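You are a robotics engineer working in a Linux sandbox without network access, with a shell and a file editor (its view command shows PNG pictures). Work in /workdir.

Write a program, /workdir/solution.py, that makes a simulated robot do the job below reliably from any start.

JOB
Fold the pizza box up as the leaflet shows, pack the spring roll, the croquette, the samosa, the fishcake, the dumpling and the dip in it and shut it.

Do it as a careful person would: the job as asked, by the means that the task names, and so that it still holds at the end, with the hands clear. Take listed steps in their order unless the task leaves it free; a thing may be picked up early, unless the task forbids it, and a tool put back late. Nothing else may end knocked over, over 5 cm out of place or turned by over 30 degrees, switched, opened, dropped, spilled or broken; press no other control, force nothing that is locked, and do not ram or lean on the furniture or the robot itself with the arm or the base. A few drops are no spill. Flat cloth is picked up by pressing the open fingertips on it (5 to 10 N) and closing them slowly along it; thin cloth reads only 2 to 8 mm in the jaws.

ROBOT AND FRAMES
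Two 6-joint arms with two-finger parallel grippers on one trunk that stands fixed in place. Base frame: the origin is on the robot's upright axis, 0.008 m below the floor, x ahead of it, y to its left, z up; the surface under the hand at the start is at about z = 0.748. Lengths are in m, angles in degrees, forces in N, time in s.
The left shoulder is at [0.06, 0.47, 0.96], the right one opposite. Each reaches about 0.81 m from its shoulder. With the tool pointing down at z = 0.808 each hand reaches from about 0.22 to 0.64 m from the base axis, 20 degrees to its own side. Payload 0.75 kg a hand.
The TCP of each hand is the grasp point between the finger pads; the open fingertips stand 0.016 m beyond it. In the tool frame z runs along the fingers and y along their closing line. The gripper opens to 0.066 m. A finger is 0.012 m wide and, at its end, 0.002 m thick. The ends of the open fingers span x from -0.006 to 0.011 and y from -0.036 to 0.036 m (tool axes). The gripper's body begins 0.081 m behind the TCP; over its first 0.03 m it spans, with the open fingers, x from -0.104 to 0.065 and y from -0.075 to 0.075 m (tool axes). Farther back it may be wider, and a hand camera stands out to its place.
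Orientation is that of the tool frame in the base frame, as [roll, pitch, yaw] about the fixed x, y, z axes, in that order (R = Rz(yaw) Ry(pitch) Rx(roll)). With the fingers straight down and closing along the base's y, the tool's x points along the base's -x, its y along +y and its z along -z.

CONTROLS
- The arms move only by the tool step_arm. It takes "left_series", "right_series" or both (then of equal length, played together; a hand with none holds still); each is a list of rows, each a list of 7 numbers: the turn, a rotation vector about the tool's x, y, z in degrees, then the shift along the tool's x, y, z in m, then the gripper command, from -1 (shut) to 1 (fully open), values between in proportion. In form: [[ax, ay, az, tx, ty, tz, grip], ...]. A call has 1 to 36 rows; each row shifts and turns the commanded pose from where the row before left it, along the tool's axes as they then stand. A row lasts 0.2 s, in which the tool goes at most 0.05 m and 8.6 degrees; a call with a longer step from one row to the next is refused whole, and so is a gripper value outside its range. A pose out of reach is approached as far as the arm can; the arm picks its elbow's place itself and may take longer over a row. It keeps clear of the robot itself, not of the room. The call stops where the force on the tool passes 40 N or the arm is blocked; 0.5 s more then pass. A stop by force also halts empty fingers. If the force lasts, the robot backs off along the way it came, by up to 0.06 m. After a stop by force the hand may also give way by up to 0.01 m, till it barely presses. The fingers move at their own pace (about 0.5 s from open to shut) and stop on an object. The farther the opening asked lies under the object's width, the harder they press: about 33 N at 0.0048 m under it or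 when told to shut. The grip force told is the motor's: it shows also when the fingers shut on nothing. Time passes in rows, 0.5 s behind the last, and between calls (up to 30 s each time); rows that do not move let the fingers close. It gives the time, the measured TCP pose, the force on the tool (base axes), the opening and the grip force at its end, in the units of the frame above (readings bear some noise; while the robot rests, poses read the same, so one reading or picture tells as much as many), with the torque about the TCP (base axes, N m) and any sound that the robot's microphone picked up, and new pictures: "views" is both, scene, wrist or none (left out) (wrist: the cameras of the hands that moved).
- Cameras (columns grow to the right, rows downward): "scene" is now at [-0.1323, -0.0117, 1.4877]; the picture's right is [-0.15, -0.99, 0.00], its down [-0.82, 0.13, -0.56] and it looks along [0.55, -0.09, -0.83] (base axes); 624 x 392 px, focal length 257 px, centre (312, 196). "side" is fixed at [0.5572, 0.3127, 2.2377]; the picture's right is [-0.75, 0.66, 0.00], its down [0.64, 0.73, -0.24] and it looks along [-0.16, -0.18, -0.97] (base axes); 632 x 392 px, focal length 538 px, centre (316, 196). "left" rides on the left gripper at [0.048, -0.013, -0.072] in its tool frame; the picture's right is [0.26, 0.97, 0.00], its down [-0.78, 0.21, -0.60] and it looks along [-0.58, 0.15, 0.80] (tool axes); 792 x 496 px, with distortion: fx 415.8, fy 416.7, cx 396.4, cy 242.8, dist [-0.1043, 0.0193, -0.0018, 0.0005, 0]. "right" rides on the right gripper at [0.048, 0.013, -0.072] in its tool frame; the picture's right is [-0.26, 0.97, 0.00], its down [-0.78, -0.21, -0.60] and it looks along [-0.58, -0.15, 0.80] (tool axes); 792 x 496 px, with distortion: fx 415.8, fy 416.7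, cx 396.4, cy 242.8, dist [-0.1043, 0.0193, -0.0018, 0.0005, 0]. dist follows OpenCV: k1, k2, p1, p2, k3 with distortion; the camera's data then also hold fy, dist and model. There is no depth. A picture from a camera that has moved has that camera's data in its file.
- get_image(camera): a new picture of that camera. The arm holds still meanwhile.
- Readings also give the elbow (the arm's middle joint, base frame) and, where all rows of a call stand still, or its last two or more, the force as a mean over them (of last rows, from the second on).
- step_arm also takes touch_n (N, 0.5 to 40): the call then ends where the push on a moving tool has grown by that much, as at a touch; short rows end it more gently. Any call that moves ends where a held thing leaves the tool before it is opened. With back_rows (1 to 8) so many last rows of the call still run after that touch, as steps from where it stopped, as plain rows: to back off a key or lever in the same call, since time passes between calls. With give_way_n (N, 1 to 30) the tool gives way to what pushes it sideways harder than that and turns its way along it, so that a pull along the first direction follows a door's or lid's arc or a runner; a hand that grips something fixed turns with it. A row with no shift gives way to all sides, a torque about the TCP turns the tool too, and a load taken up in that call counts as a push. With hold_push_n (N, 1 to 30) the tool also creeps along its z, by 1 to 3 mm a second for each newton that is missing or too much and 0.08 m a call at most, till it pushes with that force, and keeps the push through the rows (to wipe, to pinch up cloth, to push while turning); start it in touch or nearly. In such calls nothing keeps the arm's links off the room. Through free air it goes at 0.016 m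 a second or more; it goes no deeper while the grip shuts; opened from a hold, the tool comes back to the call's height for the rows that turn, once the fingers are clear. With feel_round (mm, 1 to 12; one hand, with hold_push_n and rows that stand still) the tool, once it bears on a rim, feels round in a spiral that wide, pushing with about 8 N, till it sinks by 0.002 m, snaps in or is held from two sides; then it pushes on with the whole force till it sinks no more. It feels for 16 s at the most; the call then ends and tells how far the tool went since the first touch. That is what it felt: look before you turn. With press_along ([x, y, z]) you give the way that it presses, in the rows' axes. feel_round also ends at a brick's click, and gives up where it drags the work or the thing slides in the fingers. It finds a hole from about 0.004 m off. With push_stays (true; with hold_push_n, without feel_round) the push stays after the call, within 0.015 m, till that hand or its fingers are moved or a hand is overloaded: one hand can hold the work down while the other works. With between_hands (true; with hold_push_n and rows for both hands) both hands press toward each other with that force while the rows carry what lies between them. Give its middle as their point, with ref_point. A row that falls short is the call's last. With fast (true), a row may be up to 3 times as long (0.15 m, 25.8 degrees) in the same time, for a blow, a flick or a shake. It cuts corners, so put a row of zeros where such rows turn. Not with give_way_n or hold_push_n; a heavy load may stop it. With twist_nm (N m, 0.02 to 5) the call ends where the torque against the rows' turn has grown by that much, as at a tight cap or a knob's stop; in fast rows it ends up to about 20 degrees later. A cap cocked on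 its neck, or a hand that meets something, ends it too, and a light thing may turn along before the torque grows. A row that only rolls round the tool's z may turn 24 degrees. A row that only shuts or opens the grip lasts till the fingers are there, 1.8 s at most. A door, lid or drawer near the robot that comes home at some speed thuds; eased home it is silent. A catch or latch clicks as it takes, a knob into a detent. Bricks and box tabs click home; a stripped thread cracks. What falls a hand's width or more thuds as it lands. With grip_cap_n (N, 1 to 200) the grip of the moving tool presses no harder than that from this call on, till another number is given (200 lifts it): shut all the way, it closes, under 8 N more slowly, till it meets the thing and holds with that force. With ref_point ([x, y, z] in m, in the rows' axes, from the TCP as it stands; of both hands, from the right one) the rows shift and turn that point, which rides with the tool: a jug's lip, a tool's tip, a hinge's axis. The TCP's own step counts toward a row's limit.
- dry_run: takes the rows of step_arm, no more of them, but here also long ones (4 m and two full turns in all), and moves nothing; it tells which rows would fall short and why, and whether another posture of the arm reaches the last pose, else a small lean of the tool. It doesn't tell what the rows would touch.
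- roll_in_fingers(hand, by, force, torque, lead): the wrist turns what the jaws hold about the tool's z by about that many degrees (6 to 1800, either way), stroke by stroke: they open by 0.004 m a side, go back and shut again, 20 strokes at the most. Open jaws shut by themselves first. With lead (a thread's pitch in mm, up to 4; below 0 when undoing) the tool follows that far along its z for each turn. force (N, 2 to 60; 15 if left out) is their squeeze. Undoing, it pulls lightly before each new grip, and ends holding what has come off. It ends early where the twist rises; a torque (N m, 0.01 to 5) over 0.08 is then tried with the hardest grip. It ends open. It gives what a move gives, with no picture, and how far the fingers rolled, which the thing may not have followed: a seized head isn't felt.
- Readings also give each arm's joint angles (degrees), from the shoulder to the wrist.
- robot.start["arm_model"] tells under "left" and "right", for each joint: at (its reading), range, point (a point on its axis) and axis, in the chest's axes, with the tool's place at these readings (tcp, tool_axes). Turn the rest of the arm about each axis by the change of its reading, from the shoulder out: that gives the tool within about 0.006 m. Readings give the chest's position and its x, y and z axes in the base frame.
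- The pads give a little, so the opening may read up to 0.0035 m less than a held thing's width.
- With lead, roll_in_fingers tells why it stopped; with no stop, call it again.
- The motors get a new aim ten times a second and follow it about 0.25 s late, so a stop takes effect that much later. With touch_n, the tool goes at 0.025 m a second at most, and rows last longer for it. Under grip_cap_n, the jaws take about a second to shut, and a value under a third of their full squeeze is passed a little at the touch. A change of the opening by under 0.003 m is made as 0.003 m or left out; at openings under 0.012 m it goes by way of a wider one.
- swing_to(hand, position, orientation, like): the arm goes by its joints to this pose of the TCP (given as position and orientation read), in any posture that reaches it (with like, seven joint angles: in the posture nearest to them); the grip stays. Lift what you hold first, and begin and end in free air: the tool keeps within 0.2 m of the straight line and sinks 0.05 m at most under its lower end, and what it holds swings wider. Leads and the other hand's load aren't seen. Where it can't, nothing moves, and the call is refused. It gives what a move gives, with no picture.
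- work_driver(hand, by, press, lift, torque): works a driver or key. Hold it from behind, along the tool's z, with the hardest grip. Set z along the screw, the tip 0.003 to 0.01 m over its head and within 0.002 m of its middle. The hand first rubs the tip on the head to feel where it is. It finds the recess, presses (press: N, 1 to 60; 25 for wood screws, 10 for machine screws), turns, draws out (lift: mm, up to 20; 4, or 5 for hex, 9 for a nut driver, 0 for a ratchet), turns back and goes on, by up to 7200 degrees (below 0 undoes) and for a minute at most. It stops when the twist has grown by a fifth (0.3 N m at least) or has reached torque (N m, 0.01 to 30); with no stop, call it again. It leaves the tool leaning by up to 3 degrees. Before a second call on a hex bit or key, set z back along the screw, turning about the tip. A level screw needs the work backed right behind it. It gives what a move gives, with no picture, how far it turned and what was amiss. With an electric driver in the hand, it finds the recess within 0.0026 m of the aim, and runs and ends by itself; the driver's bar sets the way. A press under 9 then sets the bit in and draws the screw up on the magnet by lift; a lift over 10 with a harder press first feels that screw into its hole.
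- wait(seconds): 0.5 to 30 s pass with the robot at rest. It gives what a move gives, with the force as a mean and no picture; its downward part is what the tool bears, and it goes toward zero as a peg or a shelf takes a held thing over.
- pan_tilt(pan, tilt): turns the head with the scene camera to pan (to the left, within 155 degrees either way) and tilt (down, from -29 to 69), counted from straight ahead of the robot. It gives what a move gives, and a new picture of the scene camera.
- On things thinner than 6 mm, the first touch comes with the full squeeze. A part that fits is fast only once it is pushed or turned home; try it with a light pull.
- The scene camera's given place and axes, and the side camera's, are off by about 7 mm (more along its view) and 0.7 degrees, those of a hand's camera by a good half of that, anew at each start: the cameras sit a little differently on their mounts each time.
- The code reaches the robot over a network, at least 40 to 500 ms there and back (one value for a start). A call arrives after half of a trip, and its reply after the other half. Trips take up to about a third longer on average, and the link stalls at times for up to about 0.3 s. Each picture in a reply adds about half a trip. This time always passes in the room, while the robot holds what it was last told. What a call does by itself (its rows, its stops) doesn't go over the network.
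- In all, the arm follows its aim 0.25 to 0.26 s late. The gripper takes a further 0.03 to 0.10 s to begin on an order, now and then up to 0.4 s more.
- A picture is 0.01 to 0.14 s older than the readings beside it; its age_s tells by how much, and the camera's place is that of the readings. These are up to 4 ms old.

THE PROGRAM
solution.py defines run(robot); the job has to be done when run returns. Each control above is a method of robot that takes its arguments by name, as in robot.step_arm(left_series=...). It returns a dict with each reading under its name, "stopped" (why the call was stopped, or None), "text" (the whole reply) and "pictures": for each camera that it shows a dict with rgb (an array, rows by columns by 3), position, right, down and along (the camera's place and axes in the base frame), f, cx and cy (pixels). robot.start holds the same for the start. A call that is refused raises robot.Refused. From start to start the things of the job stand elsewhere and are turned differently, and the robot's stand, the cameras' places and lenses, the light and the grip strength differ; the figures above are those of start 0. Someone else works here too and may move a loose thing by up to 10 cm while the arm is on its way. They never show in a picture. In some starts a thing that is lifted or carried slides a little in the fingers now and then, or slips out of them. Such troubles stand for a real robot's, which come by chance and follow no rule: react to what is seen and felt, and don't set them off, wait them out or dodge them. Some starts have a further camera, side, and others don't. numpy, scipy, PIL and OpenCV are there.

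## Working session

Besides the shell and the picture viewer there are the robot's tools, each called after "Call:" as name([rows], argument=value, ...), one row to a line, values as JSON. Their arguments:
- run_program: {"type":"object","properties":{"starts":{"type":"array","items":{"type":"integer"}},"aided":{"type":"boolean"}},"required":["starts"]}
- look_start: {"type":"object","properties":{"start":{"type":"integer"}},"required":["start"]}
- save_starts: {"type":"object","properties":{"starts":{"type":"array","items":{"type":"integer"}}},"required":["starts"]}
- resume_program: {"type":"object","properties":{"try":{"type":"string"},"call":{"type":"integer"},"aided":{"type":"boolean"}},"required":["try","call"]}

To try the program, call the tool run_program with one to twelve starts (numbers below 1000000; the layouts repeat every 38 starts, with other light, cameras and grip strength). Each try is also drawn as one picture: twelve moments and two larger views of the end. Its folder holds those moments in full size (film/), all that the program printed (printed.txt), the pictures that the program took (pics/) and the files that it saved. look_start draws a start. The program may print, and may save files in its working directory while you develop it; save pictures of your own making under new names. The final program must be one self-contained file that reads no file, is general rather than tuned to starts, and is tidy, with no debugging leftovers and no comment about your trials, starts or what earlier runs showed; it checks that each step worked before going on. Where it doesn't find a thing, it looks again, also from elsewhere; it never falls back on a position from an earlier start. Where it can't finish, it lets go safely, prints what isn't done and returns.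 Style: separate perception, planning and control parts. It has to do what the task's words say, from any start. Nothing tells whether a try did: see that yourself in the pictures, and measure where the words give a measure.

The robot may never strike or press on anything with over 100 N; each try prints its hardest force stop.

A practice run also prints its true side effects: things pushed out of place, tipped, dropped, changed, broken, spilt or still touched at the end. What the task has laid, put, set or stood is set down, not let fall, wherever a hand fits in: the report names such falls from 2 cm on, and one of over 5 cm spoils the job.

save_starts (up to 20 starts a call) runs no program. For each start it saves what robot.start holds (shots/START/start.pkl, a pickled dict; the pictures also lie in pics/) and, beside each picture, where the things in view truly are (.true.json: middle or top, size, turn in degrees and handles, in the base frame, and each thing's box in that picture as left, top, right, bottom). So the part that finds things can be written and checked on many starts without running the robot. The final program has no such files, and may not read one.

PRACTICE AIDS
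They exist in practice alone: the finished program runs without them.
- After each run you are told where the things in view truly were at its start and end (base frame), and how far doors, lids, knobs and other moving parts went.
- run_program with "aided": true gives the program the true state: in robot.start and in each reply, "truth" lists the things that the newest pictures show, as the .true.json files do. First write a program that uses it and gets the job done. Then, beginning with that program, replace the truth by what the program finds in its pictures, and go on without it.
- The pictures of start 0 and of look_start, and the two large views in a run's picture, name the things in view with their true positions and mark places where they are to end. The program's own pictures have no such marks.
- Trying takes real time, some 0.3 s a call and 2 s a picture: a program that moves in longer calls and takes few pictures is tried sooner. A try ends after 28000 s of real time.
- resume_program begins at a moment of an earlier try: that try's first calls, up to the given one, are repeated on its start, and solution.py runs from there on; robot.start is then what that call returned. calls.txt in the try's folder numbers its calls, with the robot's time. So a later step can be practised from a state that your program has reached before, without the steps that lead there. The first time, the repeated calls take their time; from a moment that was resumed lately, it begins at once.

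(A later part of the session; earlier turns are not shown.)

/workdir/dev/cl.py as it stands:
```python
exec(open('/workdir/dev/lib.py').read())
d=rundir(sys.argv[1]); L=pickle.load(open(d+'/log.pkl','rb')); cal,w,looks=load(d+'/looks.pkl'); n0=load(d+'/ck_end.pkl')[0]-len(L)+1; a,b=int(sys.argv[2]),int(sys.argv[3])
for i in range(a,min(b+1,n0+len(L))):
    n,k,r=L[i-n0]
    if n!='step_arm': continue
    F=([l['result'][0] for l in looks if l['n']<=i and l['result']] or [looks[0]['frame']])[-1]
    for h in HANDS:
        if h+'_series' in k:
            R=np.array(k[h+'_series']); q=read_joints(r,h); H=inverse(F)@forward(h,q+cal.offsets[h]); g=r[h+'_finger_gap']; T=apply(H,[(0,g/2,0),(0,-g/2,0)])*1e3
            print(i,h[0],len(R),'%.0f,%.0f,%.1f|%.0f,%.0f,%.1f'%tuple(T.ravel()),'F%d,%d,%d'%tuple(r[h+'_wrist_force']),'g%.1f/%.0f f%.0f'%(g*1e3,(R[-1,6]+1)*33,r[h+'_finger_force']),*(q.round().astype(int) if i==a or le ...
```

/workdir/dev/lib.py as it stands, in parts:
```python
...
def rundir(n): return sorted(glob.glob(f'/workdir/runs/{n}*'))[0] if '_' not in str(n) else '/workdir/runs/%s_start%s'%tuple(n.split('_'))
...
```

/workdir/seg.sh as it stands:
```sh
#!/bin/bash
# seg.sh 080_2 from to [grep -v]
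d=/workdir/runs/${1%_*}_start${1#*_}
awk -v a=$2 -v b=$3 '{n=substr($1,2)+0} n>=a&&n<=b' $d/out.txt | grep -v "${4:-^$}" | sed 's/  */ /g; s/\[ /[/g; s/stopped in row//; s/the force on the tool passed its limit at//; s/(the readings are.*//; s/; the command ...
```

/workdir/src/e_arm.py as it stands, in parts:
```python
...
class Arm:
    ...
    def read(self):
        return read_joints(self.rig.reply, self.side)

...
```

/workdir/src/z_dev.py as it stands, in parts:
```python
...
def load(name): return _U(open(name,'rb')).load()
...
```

```bash
cd /workdir; sed -n 420,524p src/c_see.py; ls dev; cat dev/lib.py dev/lk.py
```

```text
        start = np.concatenate([*calibration.offsets.values(), *calibration.mounts.values(), np.zeros(10)])
        world = adopt(least_squares(errors, start, x_scale=spread, max_nfev=8, method="lm").x)
    return world


# ===========================================================================
# Perception: following the box as it is folded and moved
# ===========================================================================

def contrast(views, guesses, names, every):
    """For a stack of guessed boxes, how plainly the views show edges round the named panels."""
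    chosen = np.flatnonzero(np.isin(RIM_PARTS, [PARTS.index(name) for name in names]))[::every]
    frames = guesses.frames[:, RIM_PARTS[chosen]]
    spots = moved(frames, RIM_POINTS[chosen])
    along, outward = [moved(frames, way, 0) for way in (np.cross(Z, RIM_OUTWARD[chosen]), RIM_OUTWARD[chosen])]
    total = 0
    for view in views:
        pixels, normals = view.across(spots, along, outward, view.eye)
        step = normals * (1 + 0.005 * view.pixels_a_metre(spots, view.eye))[..., None]
        inner, outer = view.colours(pixels - step), view.colours(pixels + step)
        edge = np.clip(np.maximum((outer - inner) @ NOT_CARD, abs((outer - inner) @ BRIGHT)), 0, 0.5)
        total += np.nansum(edge - np.clip(inner @ NOT_CARD - 0.4, 0, 0.5), -1)
    return total


def search_place(views, box, names, metres, degrees):
    offsets = np.arange(-metres, metres + 0.001, 0.006)
    x, y = np.reshape(np.meshgrid(offsets, offsets), (2, -1))
    found = []
    for yaw in range(-degrees, degrees + 1, max(degrees // 25, 2)):
        frames = box.frame @ flat_pose(x, y, 0, yaw)
        scores = contrast(views, box.placed(frames), names, 4)
        found.append((scores.max(), frames[scores.argmax()]))
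    return box.placed(max(found, key=lambda pair: pair[0])[1])


def search_angles(views, box, ranges):
    """Tries the angles in the ranges, crease by crease; creases that lie close one after another are tried together."""
    chains = [chain for chain in (FRONT, BACK) if set(chain) <= set(ranges)]
    for group in chains + [[name] for name in PANELS if name in ranges and name not in sum(chains, ())]:
        angles = np.array(list(product(*[np.arange(ranges[name][0], ranges[name][1] + 1, max(2.0, 4 * len(group) - 6))
                                         for name in group])))
        scores = contrast(views, box.folded(dict(zip(group, angles.T))), carried_by(group), len(group))
        box = box.folded(dict(zip(group, angles[scores.argmax()])))
    return box


def fit_box(views, world, box, names):
    """Fits the box's place and the named creases to the edges in the views, as the first view's hand has it.

    Gives the box, the share of its outline that was found, and for each crease the length of edge that bears it out.
    """
    play = np.array([0.25, 0.25, 0.25, 0.002, 0.002, 0.002])
    spread = np.r_[0.01, 0.01, 3, [8] * len(names), play * (1, 1, 1, 0.25, 0.25, 0.25), np.tile(play, len(views) - 1)]
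    eyes = [view.eye for view in views]

    def unpack(x):
        angles = {name: box.angles[name] + change for name, change in zip(names, x[3:])}
        guess = box.placed(box.frame @ flat_pose(x[0], x[1], 0, x[2])).folded(angles)
        steps = x[3 + len(names):].reshape(-1, 6)
        return World(guess, world.board, world.leaflet), [eye @ step_pose(step) for eye, step in zip(eyes, steps)]

    def match(x, metres):
        guess, looks = unpack(x)
        matches = [match_edges(view, eye, guess, PANELS, metres, 2) for view, eye in zip(views, looks)]
        scales = [0.7 + metres / 4 * view.pixels_a_metre(moved(guess.box.frames[edges.parts], edges.points), eye)
                  for view, eye, edges in zip(views, looks, matches)]
        return matches, np.concatenate(scales), np.concatenate([edges.weights for edges in matches])

    def offsets(x):
        guess, looks = unpack(x)
        return np.concatenate([misfit(view, eye, guess.box.frames, edges) for view, eye, edges in zip(views, looks, matches)])

    x = np.zeros(len(spread))
    for metres in 0.008, 0.005, 0.003:
        matches, scales, weights = match(x, metres)
        x = least_squares(lambda x: np.r_[softened(offsets(x), scales) * weights * 0.7, x / spread], x,
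                          x_scale=spread, max_nfev=6).x
    parts = np.concatenate([edges.parts for edges in matches])
    votes = np.where((weights > 0) & (abs(offsets(x)) < 2.2 * scales), 1, -1)
    support = {name: 0.006 * votes[np.isin(parts, [PARTS.index(part) for part in carried_by([name])])].sum() for name in names}
    return unpack(x)[0].box, (votes > 0).sum() / (len(votes) + 15), support


def track_box(views, world, ranges):
    """The box as the views show it, the creases named in ranges being sought anew; raises if they leave it in doubt."""
    def fit(metres, degrees):
        guess = search_place(views, world.box, set(PANELS) - carried_by(ranges), metres, degrees)
        return fit_box(views, world, search_angles(views, guess, ranges), loose)

    lid_is_up = sum(world.box.angles[name] for name in BACK) > 10
    loose = [name for name in PANELS if name in ranges or lid_is_up and name in BACK]
    fits = [fit(0, 0), fit(0.018, 6)]
    for enough, degrees in (0.7, 40), (0.6, 100):
        if max(share for _, share, _ in fits) < enough:
            fits.append(fit(0.132, degrees))
    box, share, support = max(fits, key=lambda found: found[1])
    if share < 0.6:
        raise Setback("the box was not seen clearly")
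    for name in set(ranges) - set(FRONT[1:]):
        if support[name] < 0.04:
            raise Setback(f"the {name} was not seen clearly")
    return box


avg.png
base0.py
cal.pkl
camlib.py
cl.py
cmd.py
curve.py
dry.py
ed.py
fit0.py
fit1.py
fit2.py
fl.py
fric.py
ftest.py
geo.py
ident.py
ident2.py
ident3.py
ident4.py
ident5.py
ident6.py
ims.py
lay.py
lib.py
lk.py
m_survey.py
orthos.py
reg.py
sim.py
stops.py
tips.py
tips2.py
why.py
worlds.pkl
worlds.py
import pickle,json,glob,sys,time,os
for f in sorted(glob.glob('/workdir/src/[a-y]_*.py')): exec(compile(open(f).read(),f,'exec'))
np.set_printoptions(precision=3,suppress=True,linewidth=200)
def things(s):
    T={}
    for f in glob.glob(f'/workdir/shots/{s}/pics/*.true.json'):
        for t in json.load(open(f))['things']: T[t['name']]=t
    return T
def overlay(view,world,eye=None,names=PARTS,scale=1.0):
    eye=view.eye if eye is None else eye; im=np.clip(view.colour[...,::-1]*view.calibration.gains[view.camera][::-1]*190,0,255).astype(np.uint8).copy(); im[view.hidden,0]=110
    e=match_edges(view,eye,world,names,0.002,3); uv=view.project(moved(part_frames(world)[e.parts],e.points),eye); im=cv2.resize(im,None,fx=scale,fy=scale,interpolation=cv2.INTER_AREA)
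    for p,w in zip((uv+0.5)*scale-0.5,e.weights): cv2.circle(im,np.int32(p*16).tolist(),20,(0,0,255) if w==0 else (0,255,0) if w==1 else (255,255,0),-1,16,4)
    return im
def sheet(ims,cols,out='/tmp/m.png',labels=None):
    h=max(i.shape[0] for i in ims);w=max(i.shape[1] for i in ims); S=np.zeros((h*((len(ims)+cols-1)//cols),w*cols,3),np.uint8)
    for k,i in enumerate(ims):
        S[k//cols*h:,k%cols*w:][:i.shape[0],:i.shape[1]]=i
        if labels: cv2.putText(S,str(labels[k]),(k%cols*w+3,k//cols*h+14),0,0.5,(0,255,255),1,16)
    cv2.imwrite(out,S)
exec(compile(open('/workdir/src/z_dev.py').read(),'/workdir/src/z_dev.py','exec'))
def rundir(n): return sorted(glob.glob(f'/workdir/runs/{n}*'))[0] if '_' not in str(n) else '/workdir/runs/%s_start%s'%tuple(n.split('_'))
def revive(d,l,cal):
    v=View.__new__(View); v.camera=l['camera']; v.calibration=cal; v.picture=l['picture']|{'rgb':cv2.imread(d+'/'+l['picture']['file'])[...,::-1]}; v.joints=l['joints']; v.gaps=l['gaps']; v.hidden=v.robot_mask()
    colour=cv2.GaussianBlur(v.picture["rgb"].astype(np.float32),(0,0),1.0)+3; v.colour=colour/np.percentile(colour[...,0][~v.hidden],80); return v
def offline_world(s):
    f,b,l,m,foods=pickle.load(open('/workdir/dev/worlds.pkl','rb'))[s]; w=World(Box(f),b,l); w.table_map=m; w.foods=foods; return w
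def plan_pic(w,boxes,k=0.75):
    im=np.uint8(np.dstack([w.table_map[0]>0,w.table_map[1]>0,w.table_map[0]>0])*200).copy(); P=lambda F,o:[np.int32(TABLE_GRID.cells(apply(F,at_height(o,0)))[:,::-1])]
    im[:45]//=2; cv2.fillPoly(im,P(w.board,BOARD_OUTLINE),(150,80,30)); cv2.fillPoly(im,P(w.leaflet,rectangle(.0965,.21)+(.0965,0)),(0,200,255))
    for n,F in w.foods.items(): cv2.fillPoly(im,P(F,FOODS[n].outline),(255,255,255))
    for b,c in zip(boxes,[(0,0,0),(0,0,255),(255,0,0),(255,0,255),(0,120,0),(0,120,120)]*3):
        for n,F in zip(PANELS,b.frames): cv2.polylines(im,P(F,PANELS[n].outline),True,c)
    return cv2.resize(im[::-1,::-1][30:,40:340],None,fx=k,fy=k,interpolation=cv2.INTER_AREA)
exec(open('/workdir/dev/lib.py').read())
d=rundir(sys.argv[1]); cal,w,looks=load(d+'/looks.pkl'); ims=[]; sc=float(sys.argv[2])
for i in sys.argv[3:]:
    i,_,c=i.partition(':'); l=looks[int(i)]; w.box=Box(*(l['result'] or (l['frame'],l['angles'])))
    ims+=[overlay(revive(d,v,cal),w,names=PANELS,scale=sc) for k,v in enumerate(l['views']) if not c or str(k) in c]
sheet(ims,min(3,len(ims)))
```

```bash
cd /workdir; W=170 ./seg.sh 085_15 552 790; echo; W=170 ./seg.sh 085_20 696 885
```

```text
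[552] look 37 box 504 186 y-8.8 err -3 3 -1 0.2 t0 fs=86/85 fbe=94/93
[552] CK 2 t=1061 real=1158
[555] MOVE l[ns,0,0,1] to 500 187 -40
[561] look 38 box 503 187 y-9.0 err -3 5 -1 0.0 t0
[572] look 39 box 500 187 y-39.8 err -3 4 -1 0.2 t0 ns=84/85 fs=86
[577] look 40 box 500 186 y-39.8 err -3 3 -1 0.2 t0
[592] look 41 box 503 183 y-39.6 err -3 1 -1 0.4 t0
[592] ready r[-0.068,0] l[ns,-0.04,0,1] l[0.068,0] l[0,90]
[599] snap 505 182 751 y-40 t5 bw1 ns86 nfe92 nbe93 fbe93 F0,-1,-4 g2.0
[602] snap 505 182 751 y-40 t5 bw1 ns86 nfe92 nbe93 ffe92 F0,1,2 g0.0
[606] snap 506 183 733 y-40 t0 fw7 wt3 iw3 nfe92 nbe93 ffe92 F0,-1,1 g0.0
[608] snap 508 189 733 y-40 t0 fw26 wt42 iw14 nfe92 nbe93 ffe92 F-5,-10,2 g0.0
[611] snap 508 189 733 y-40 t0 fw91 wt68 iw12 nfe113 nbe93 ffe103 F-4,-9,6 g52.6
[622] snap 506 187 733 y-40 t0 fw91 wt90 iw14 nfe97 fs92 ffe102 fbe93 F-4,5,7 g42.9
[624] snap 505 186 733 y-40 t0 fw91 wt88 iw23 nfe97 fs92 ffe100 fbe93 F0,1,15 g40.2
[626] snap 504 183 733 y-40 t0 fw90 wt98 iw42 nfe92 fs91 ffe93 fbe93 F1,0,5 g35.9
[627] STOPPED  3 (left hand): the held thing left the tool
[629] snap 508 179 734 y-41 t1 fw90 wt97 iw52 nfe92 fs91 ffe92 fbe93 F-8,9,2 g31.2
[630] STOPPED  3 (left hand): the held thing left the tool
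[632] snap 509 178 733 y-41 t0 fw90 wt98 iw57 nfe91 fs91 ffe92 fbe93 F-5,5,4 g28.9
[634] snap 509 179 733 y-41 t0 fw89 wt96 iw63 fs91 fbe93 F-7,8,4 g24.2
[637] snap 509 177 735 y-41 t1 fw90 wt70 iw108 fbe93 F6,-6,-2 g9.7
[639] snap 508 176 738 y-40 t2 fw90 wt70 iw109 fbe93 F-5,4,-1 g10.1
[641] snap 507 178 733 y-41 t0 fw90 wt70 iw109 fbe93 F0,0,10 g10.5
[644] snap 507 178 733 y-41 t0 fw90 wt70 iw109 fbe93 F-1,-1,7 g10.1
[648] snap 506 178 733 y-41 t0 fw90 wt70 iw109 fbe93 F-2,1,-1 g65.9
[655] snap 506 178 733 y-41 t0 fw90 wt70 iw108 fbe93 F2,-2,23 g0.0
[667] snap 506 179 733 y-41 t0 fw90 wt70 iw108 fbe93 F3,-2,23 g0.0
[678] snap 505 179 733 y-41 t0 fw90 wt70 iw107 fbe93 F0,0,23 g0.0
[687] look 42 box 504 182 y-40.7 err 0 2 -1 0.3 t0 fw=88 wt=89/70 iw=48
[687] MOVE l[ns,0,0,1] to 500 187 -40
[692] look 43 box 504 182 y-40.7 err 0 2 -1 0.3 t0 !wt=89/70 !iw=48/107
[704] look 44 box 504 183 y-40.0 err 0 1 -1 0.0 t0 !wt=89/70 !iw=48/107
[709] look 45 box 503 183 y-40.0 err -1 1 -1 0.0 t0 !wt=89/70 !iw=48/107
[720] look 46 box 504 184 y-40.2 err -4 5 -1 -0.2 t0 !wt=89/70 !iw=48/106
[720] ready r[-0.068,0] l[ns,-0.04,0,1] l[0.068,0] l[0,90]
[725] snap 508 177 753 y-41 t4 fw90 wt70 iw105 nbe93 fbe93 F0,0,-4 g2.0
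[728] snap 508 177 752 y-41 t4 fw79 wt54 iw66 nbe93 F0,0,2 g0.0
[732] snap 507 177 733 y-40 t0 fw53 wt52 iw63 nbe93 F0,0,2 g0.0
[734] snap 507 177 733 y-40 t0 fw53 wt52 iw63 nbe93 F-3,-7,1 g0.0
[737] snap 508 177 733 y-40 t0 fw88 wt49 iw59 nbe93 ffe99 F-7,-15,7 g52.3
[748] snap 510 184 733 y-40 t0 fw85 wt56 iw74 ns87 fs87 fbe93 F1,-1,3 g42.9
[750] snap 510 183 733 y-40 t0 fw86 wt62 iw77 fbe93 F0,0,2 g40.2
[752] snap 510 183 733 y-40 t0 fw88 wt69 iw82 fbe93 F0,0,2 g35.1
[754] snap 509 180 733 y-40 t0 fw88 wt71 iw84 fbe93 F7,-6,3 g31.2
[756] snap 511 179 733 y-40 t0 fw88 wt71 iw86 fbe93 F-2,3,3 g29.6
[757] STOPPED  2 (left hand): the held thing left the tool
[758] STOPPED  1 (left hand): the held thing left the tool
[760] snap 513 177 735 y-41 t1 fw89 wt75 iw92 fbe93 F3,-2,-2 g20.7
[763] snap 512 176 739 y-41 t1 fw90 wt72 iw108 fbe93 F2,-3,-2 g8.6
[765] snap 512 176 739 y-41 t1 fw90 wt72 iw108 fbe93 F3,-3,-2 g8.6
[767] snap 510 178 733 y-41 t0 fw90 wt74 iw106 fbe93 F-3,3,9 g8.2
[770] snap 510 178 733 y-41 t0 fw90 wt74 iw106 fbe93 F-5,3,10 g8.2
[774] snap 510 175 733 y-41 t0 fw90 wt75 iw104 fbe93 F1,-1,-3 g65.5
[782] HEARD click, click
[785] snap 510 175 733 y-41 t0 fw90 wt90 iw90 nbe93 F2,-1,24 g0.0
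[787] CK 3 t=1397 real=1582
[787] MOVE l[ns,0,0,1] to 488 162 0

[696] look 50 box 371 297 y-7.3 err -9 4 -4 0.7 t0 fs=82/80 fbe=93/94
[696] CK 2 t=1367 real=1472
[699] MOVE l[fs,0,0,1] to 356 300 -4
[705] look 51 box 373 298 y-7.2 err -7 5 -4 0.8 t0
[720] look 52 box 357 302 y-3.7 err -8 5 -4 0.3 t0 ns=84 fs=81/80
[725] look 53 box 357 301 y-3.6 err -8 4 -4 0.4 t0
[735] look 54 box 358 297 y-3.9 err -8 0 -4 0.1 t0
[735] ready r[-0.068,0] l[ns,-0.04,0,1] l[0.068,0] l[0,90]
[740] snap 364 297 750 y-5 t5 bw2 ns86 nfe91 nbe94 fbe94 F4,-3,-2 g2.0
[743] snap 365 299 750 y-4 t5 bw2 ns86 nfe91 nbe94 ffe93 F-1,0,2 g0.0
[747] snap 366 297 734 y-4 t0 fw9 wt4 iw4 nfe91 nbe94 ffe93 F0,0,2 g0.0
[749] snap 365 305 733 y-2 t0 fw47 wt11 iw10 nfe91 nbe94 ffe93 F-4,-10,2 g0.0
[752] snap 368 321 733 y4 t0 fw92 wt49 iw13 nfe129 nbe94 ffe100 F-5,-20,11 g50.7
[762] snap 362 332 733 y5 t0 fw91 wt46 iw6 ns87 nfe102 nbe94 fs81 ffe97 F2,0,7 g42.5
[764] snap 362 332 733 y5 t0 fw91 wt45 iw6 ns83 nfe95 nbe94 fs81 ffe97 F-6,7,27 g40.2
[765] STOPPED  3 (left hand):  40 N 
[765] EXC [('fold_front', 2180), ('pinch_front', 2134), ('move', 1712), ('follow', 1689)] Setback('the left arm was  3 (left hand):  40 N 
[779] look 55 box 354 394 y5.1 err -9 4 -4 1.1 t0 fw=24 wt=36/26 iw=16/1
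[779] MOVE l[fs,0,0,1] to 356 300 -4
[784] look 56 box 354 396 y5.0 err -9 6 -4 1.0 t0 !fw=24/52 !wt=36/26 !iw=16/1
[801] look 57 box 355 303 y-4.5 err -8 6 -4 0.5 t0 !fw=24/51 !wt=36/25 !iw=16/1 ns=83 fs=82/80
[806] look 58 box 355 303 y-4.4 err -8 6 -4 0.6 t0 !fw=24/51 !wt=36/25 !iw=16/1
[818] look 59 box 361 300 y-3.9 err -6 3 -4 0.1 t0 !fw=24/51 !wt=36/25 !iw=16/1
[818] ready r[-0.068,0] l[ns,-0.04,0,1] l[0.068,0] l[0,90]
[826] snap 365 297 747 y-5 t4 fw51 wt25 bw2 ns86 nfe94 nbe93 ffe95 F2,-2,-3 g2.0
[829] snap 365 297 747 y-5 t4 fw51 wt25 bw2 ns86 nfe94 nbe93 ffe95 F0,1,2 g0.0
[833] snap 367 296 733 y-4 t0 fw51 wt25 nfe94 nbe93 ffe95 F0,1,3 g0.0
[835] snap 367 296 733 y-4 t0 fw51 wt25 nfe94 nbe93 ffe95 F-2,-7,2 g0.0
[838] snap 369 302 733 y-3 t0 fw91 wt62 iw11 nfe116 nbe93 ffe103 F-5,-22,14 g53.8
[847] snap 370 306 733 y-3 t0 fw90 wt82 iw13 nfe99 ffe105 fbe94 F0,0,8 g42.9
[849] snap 370 306 733 y-3 t0 fw90 wt86 iw20 nfe98 fs92 ffe104 fbe94 F-5,4,21 g40.6
[851] snap 372 304 733 y-5 t0 fw90 wt97 iw44 nfe92 ffe92 fbe94 F0,1,5 g34.7
[853] snap 378 300 733 y-8 t0 fw90 wt97 iw54 nfe91 ffe91 fbe94 F-3,4,3 g29.6
[855] snap 379 300 733 y-8 t0 fw90 wt97 iw57 nfe91 ffe91 fbe94 F-5,4,6 g29.3
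[857] snap 379 300 733 y-8 t0 fw89 wt96 iw64 fbe94 F-7,7,7 g24.2
[860] snap 376 296 733 y-6 t0 fw89 wt74 iw97 fbe94 F6,-3,-1 g14.8
[862] snap 373 297 733 y-5 t0 fw90 wt74 iw107 fbe94 F4,-3,-3 g8.6
[864] snap 373 297 733 y-5 t0 fw90 wt74 iw106 fbe94 F5,-4,-3 g9.0
[865] HEARD click, click
[866] snap 372 297 733 y-5 t0 fw90 wt80 iw100 fbe94 F0,0,8 g9.0
[868] snap 372 298 733 y-5 t0 fw90 wt80 iw100 fbe94 F0,0,10 g9.0
[872] snap 372 297 733 y-5 t0 fw90 wt80 iw99 fbe94 F1,-1,-3 g65.9
[883] snap 372 297 733 y-5 t0 fw90 wt89 iw90 fbe94 F0,0,25 g0.0
[885] CK 3 t=1694 real=1833
[885] MOVE l[ns,-0.05,0,-1] to 400 212 0
```

```bash
cd /workdir; for r in 085_0 085_1 085_7 085_34; do echo == $r; d=runs/${r%_*}_start${r#*_}; awk '/CK 2 /{f=1} /CK 3 /{exit} f' $d/out.txt | grep -E "snap|HEARD" | sed -E "s/ (ns|fs|nfe|ffe|nbe|fbe|bw)[0-9]+//g; s/snap //" | sed -n '4,5p;11,18p'; done; python3 dev/cl.py 085_20 744 765; python3 - <<'E'
import sys; sys.argv=['','085_20']
exec(open('/workdir/dev/lib.py').read())
d=rundir('085_20'); L=pickle.load(open(d+'/log.pkl','rb'))
for i in (745,746,748,750,751,753,754): print(i,L[i][0],L[i][2].get('left_position'),L[i][2].get('left_orientation'),L[i][2].get('left_wrist_force'))
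E
```

```text
== 085_0
[713] 375 240 750 y2 t0 fw32 wt36 iw11 F-3,-10,1 g0.0
[716] 375 240 750 y2 t0 fw91 wt71 iw11 F-3,-9,8 g52.0
[737] 380 237 750 y-2 t0 fw89 wt96 iw64 F-3,5,6 g23.8
[740] 378 234 750 y0 t0 fw90 wt74 iw107 F6,-6,-2 g8.4
[742] 377 235 750 y0 t0 fw90 wt74 iw106 F5,-4,-2 g8.8
[743] HEARD click, click
[744] 376 236 750 y0 t0 fw90 wt80 iw100 F0,0,10 g8.8
[746] 376 236 750 y0 t0 fw90 wt80 iw100 F-1,0,10 g8.8
[750] 376 237 750 y0 t0 fw90 wt80 iw99 F0,0,-4 g66.0
[757] 376 237 750 y0 t0 fw90 wt89 iw90 F1,0,24 g0.0
== 085_1
[600] 357 258 750 y4 t0 fw32 wt37 iw11 F-2,-9,2 g0.0
[603] 357 258 750 y4 t0 fw92 wt66 iw12 F-3,-10,8 g52.0
[624] 361 256 750 y0 t0 fw89 wt92 iw70 F-5,7,10 g23.9
[627] 359 252 750 y1 t0 fw90 wt75 iw105 F4,-4,-2 g8.3
[629] 359 252 750 y1 t0 fw90 wt75 iw105 F0,-1,0 g8.8
[631] 359 252 750 y1 t0 fw90 wt79 iw102 F2,-2,10 g8.8
[632] HEARD click, click
[633] 359 252 750 y1 t0 fw90 wt80 iw100 F0,-1,12 g8.8
[637] 356 255 750 y2 t0 fw90 wt80 iw99 F0,0,-3 g66.0
[647] 356 255 750 y2 t0 fw90 wt84 iw96 F2,0,22 g0.0
== 085_7
[563] 410 252 744 y-6 t0 fw46 wt16 iw10 F-3,-8,3 g0.0
[566] 412 256 744 y-5 t0 fw91 wt68 iw12 F-1,-7,6 g52.7
[585] 414 250 744 y-8 t0 fw89 wt93 iw68 F-6,7,7 g23.0
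[588] 413 249 744 y-8 t0 fw90 wt74 iw107 F7,-6,-2 g8.3
[590] 412 249 744 y-8 t0 fw90 wt74 iw106 F2,-2,-2 g8.7
[592] 412 249 744 y-8 t0 fw90 wt79 iw101 F3,-2,11 g9.2
[593] HEARD click, click
[594] 412 249 744 y-8 t0 fw90 wt80 iw100 F2,-3,10 g9.0
[598] 411 251 744 y-8 t0 fw90 wt80 iw99 F0,0,-3 g66.0
[605] 411 251 744 y-8 t0 fw90 wt89 iw90 F1,0,21 g0.0
== 085_34
[611] 383 223 743 y2 t0 fw33 wt36 iw11 F-3,-9,2 g0.0
[614] 383 223 743 y2 t0 fw91 wt70 iw12 F-2,-7,8 g52.5
[637] 388 221 743 y0 t0 fw89 wt97 iw62 F-5,6,3 g24.3
[640] 387 220 744 y0 t1 fw90 wt72 iw108 F6,-6,-3 g8.3
[642] 387 220 744 y0 t1 fw90 wt72 iw108 F-1,1,0 g8.3
[644] 386 222 743 y1 t0 fw90 wt73 iw107 F-1,0,12 g8.6
[646] 386 222 743 y1 t0 fw90 wt75 iw105 F0,1,11 g8.6
[650] 383 224 743 y0 t0 fw90 wt76 iw103 F2,-2,-1 g65.9
[658] HEARD click, click
[661] 383 224 743 y1 t0 fw90 wt90 iw89 F-2,2,25 g0.0
744 l 4 -103,43,34.7|-101,43,34.7 F-2,4,2 g2.0/0 f24 -30 7 146 -4 24 -118 
745 l 3 -104,43,33.4|-102,43,33.4 F0,1,2 g2.0/0 f24 
746 l 3 -105,43,33.5|-103,43,33.5 F1,0,0 g2.0/0 f24 
748 r 12 -57,-151,64.4|-57,-151,64.4 F-4,-10,2 g0.0/0 f18 
750 r 3 -60,-149,67.0|-60,-186,31.8 F3,6,-3 g51.5/52 f0 
751 r 18 -43,-70,63.3|-44,-107,28.2 F-5,-20,11 g50.7/52 f0 
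753 l 2 -111,54,34.5|-108,54,34.4 F0,8,-11 g3.5/0 f25 
754 l 3 -124,43,38.7|-83,43,38.9 F0,0,-2 g40.6/40 f0 
755 l 5 -128,44,117.9|-87,45,117.8 F0,0,-3 g40.6/40 f0 
756 l 15 68,-58,90.7|68,-113,90.9 F-5,4,0 g55.4/55 f0 
757 l 1 68,-63,80.6|68,-118,80.2 F-4,4,0 g55.4/55 f0 
758 l 1 69,-61,85.2|69,-116,85.3 F5,-4,-1 g55.4/55 f0 
759 l 1 68,-60,85.3|68,-115,85.4 F5,-5,-1 g55.4/55 f0 
760 l 5 70,-57,56.0|71,-113,56.6 F1,1,9 g55.4/55 f0 
761 l 3 70,-60,50.2|71,-103,50.3 F2,0,7 g42.5/43 f0 
763 l 3 70,-60,49.3|71,-100,49.2 F-6,7,27 g40.2/40 f2 
765 l 3 72,-63,49.7|72,-99,49.5 F0,0,4 g35.5/35 f1 stopped in row 3 (left hand): the force 
745 step_arm [0.2668, 0.3418, 0.7819] [-178.0, -2.9, -88.6] [-0.2, 1.4, 2.1]
746 step_arm [0.2654, 0.342, 0.782] [-178.3, -2.7, -88.6] [1.2, 0.5, 0.7]
748 step_arm [0.2639, 0.3458, 0.7808] [-178.8, -2.4, -88.2] [0.6, 2.4, 0.8]
750 step_arm [0.2636, 0.345, 0.781] [-178.7, -2.5, -88.3] [1.4, 1.0, 0.2]
751 step_arm [0.2628, 0.3516, 0.7804] [-179.3, -1.9, -87.7] [2.0, 9.1, 4.3]
753 step_arm [0.2615, 0.3526, 0.7826] [-179.7, -1.6, -87.4] [-0.4, 8.4, -11.0]
754 step_arm [0.2657, 0.3419, 0.7873] [-178.0, -2.6, -89.1] [-0.6, 0.1, -2.3]
```

```bash
cd /workdir; cat dev/cmd.py; python3 dev/cl.py 085_20 721 746 q; for r in "085_0 700 716" "085_7 550 566" "085_15 578 611"; do python3 dev/cl.py $r | grep " l " | tail -9; echo; done
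```

```text
exec(open('/workdir/dev/lib.py').read())
# cmd.py RUN ck hand a b : integrated command against reading
d=rundir(sys.argv[1]); L=pickle.load(open(d+'/log.pkl','rb')); o=load(d+'/ck_end.pkl')[0]-len(L)+1
h=sys.argv[3]; n0,job=load(d+'/ck_%s.pkl'%sys.argv[2]); C=job.arms[h].command; print('trim',job.arms[h].trim)
for i in range(n0+1,int(sys.argv[5])+1):
    n,k,r=L[i-o]
    if n=='step_arm' and h+'_series' in k:
        for row in k[h+'_series']: C=C@step_pose(np.array(row[:6]))
        q=read_joints(r,h)
        if i>=int(sys.argv[4]): print(i,len(k[h+'_series']),*q.round().astype(int),'|',*(joints_for(h,C@TIP)-q).round(1),'|',mm(place(C@TIP)-place(forward(h,q))))
721 l 32 -122,42,104.8|-82,42,104.3 F4,-1,-2 g40.2/40 f0 -30 -7 142 -3 43 -119 
726 l 5 -121,39,39.6|-81,39,39.7 F0,-1,2 g40.2/40 f0 -31 6 146 -4 25 -118 
727 l 3 -121,38,31.9|-81,38,32.0 F0,0,2 g40.2/40 f0 -31 8 146 -4 23 -118 
728 l 4 -101,39,32.1|-99,39,32.2 F3,0,3 g2.0/0 f24 -31 8 146 -3 23 -120 
729 l 3 -101,39,32.0|-99,39,32.1 F0,0,10 g2.0/0 f25 -31 8 146 -3 23 -119 
730 l 3 -103,40,32.0|-101,40,32.0 F3,-1,3 g2.0/0 f23 -31 8 146 -4 23 -118 
731 r 27 -74,-225,66.8|-74,-225,66.8 F-3,-6,1 g0.0/0 f19 64 40 83 24 30 48 
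736 r 3 -68,-223,12.6|-68,-223,12.6 F-1,-2,2 g0.0/0 f19 63 47 84 31 23 40 
737 l 2 -106,44,33.7|-104,44,33.6 F2,0,-4 g2.0/0 f25 -31 7 146 -3 24 -119 
738 l 6 -106,46,53.0|-104,46,53.0 F4,-3,-2 g2.0/0 f24 -27 2 147 -10 27 -110 
741 r 6 -63,-207,6.9|-63,-207,6.9 F-1,0,2 g0.0/0 f19 63 49 84 52 18 20 
744 l 4 -103,43,34.7|-101,43,34.7 F-2,4,2 g2.0/0 f24 -30 7 146 -4 24 -118 
745 l 3 -104,43,33.4|-102,43,33.4 F0,1,2 g2.0/0 f24 -31 7 146 -4 23 -119 
746 l 3 -105,43,33.5|-103,43,33.5 F1,0,0 g2.0/0 f24 -31 7 146 -3 24 -119 
701 l 2 -106,41,27.9|-104,41,27.9 F0,0,11 g1.8/0 f33 
702 l 7 -108,44,45.5|-106,44,45.5 F3,-3,-2 g1.8/0 f33 
708 l 5 -108,41,27.9|-106,41,27.9 F-5,7,9 g1.8/0 f34 
709 l 3 -108,42,27.8|-106,41,27.7 F-4,6,16 g1.8/0 f33 
710 l 3 -108,42,27.8|-106,42,27.8 F-4,5,25 g1.8/0 f33 

551 l 2 -106,41,28.9|-104,41,28.9 F0,0,6 g1.8/0 f33 
552 l 7 -106,42,48.6|-104,42,48.6 F2,-3,-2 g1.8/0 f33 
558 l 5 -105,40,28.9|-103,40,28.9 F-3,4,2 g1.8/0 f33 
559 l 3 -103,40,29.2|-102,40,29.2 F0,2,8 g1.8/0 f33 
560 l 3 -103,40,29.0|-102,40,29.0 F0,1,17 g1.8/0 f33 

583 l 3 -120,40,31.1|-80,40,31.2 F-3,0,1 g39.8/40 f0 
584 l 4 -101,41,30.8|-99,41,30.8 F-4,1,1 g2.0/0 f31 
585 l 3 -100,41,30.7|-98,41,30.7 F-3,0,6 g2.0/0 f31 
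586 l 3 -100,41,30.6|-98,41,30.6 F0,-1,11 g2.0/0 f31 
596 l 2 -105,42,30.7|-103,42,30.7 F0,0,2 g2.0/0 f31 
597 l 7 -105,45,52.9|-103,45,52.9 F0,-1,-4 g2.0/0 f31 
603 l 5 -105,43,31.6|-103,43,31.7 F1,0,1 g2.0/0 f31 
604 l 3 -106,43,30.7|-104,43,30.7 F-2,1,7 g2.0/0 f31 
605 l 3 -106,43,30.6|-104,43,30.6 F0,1,15 g2.0/0 f31 
```

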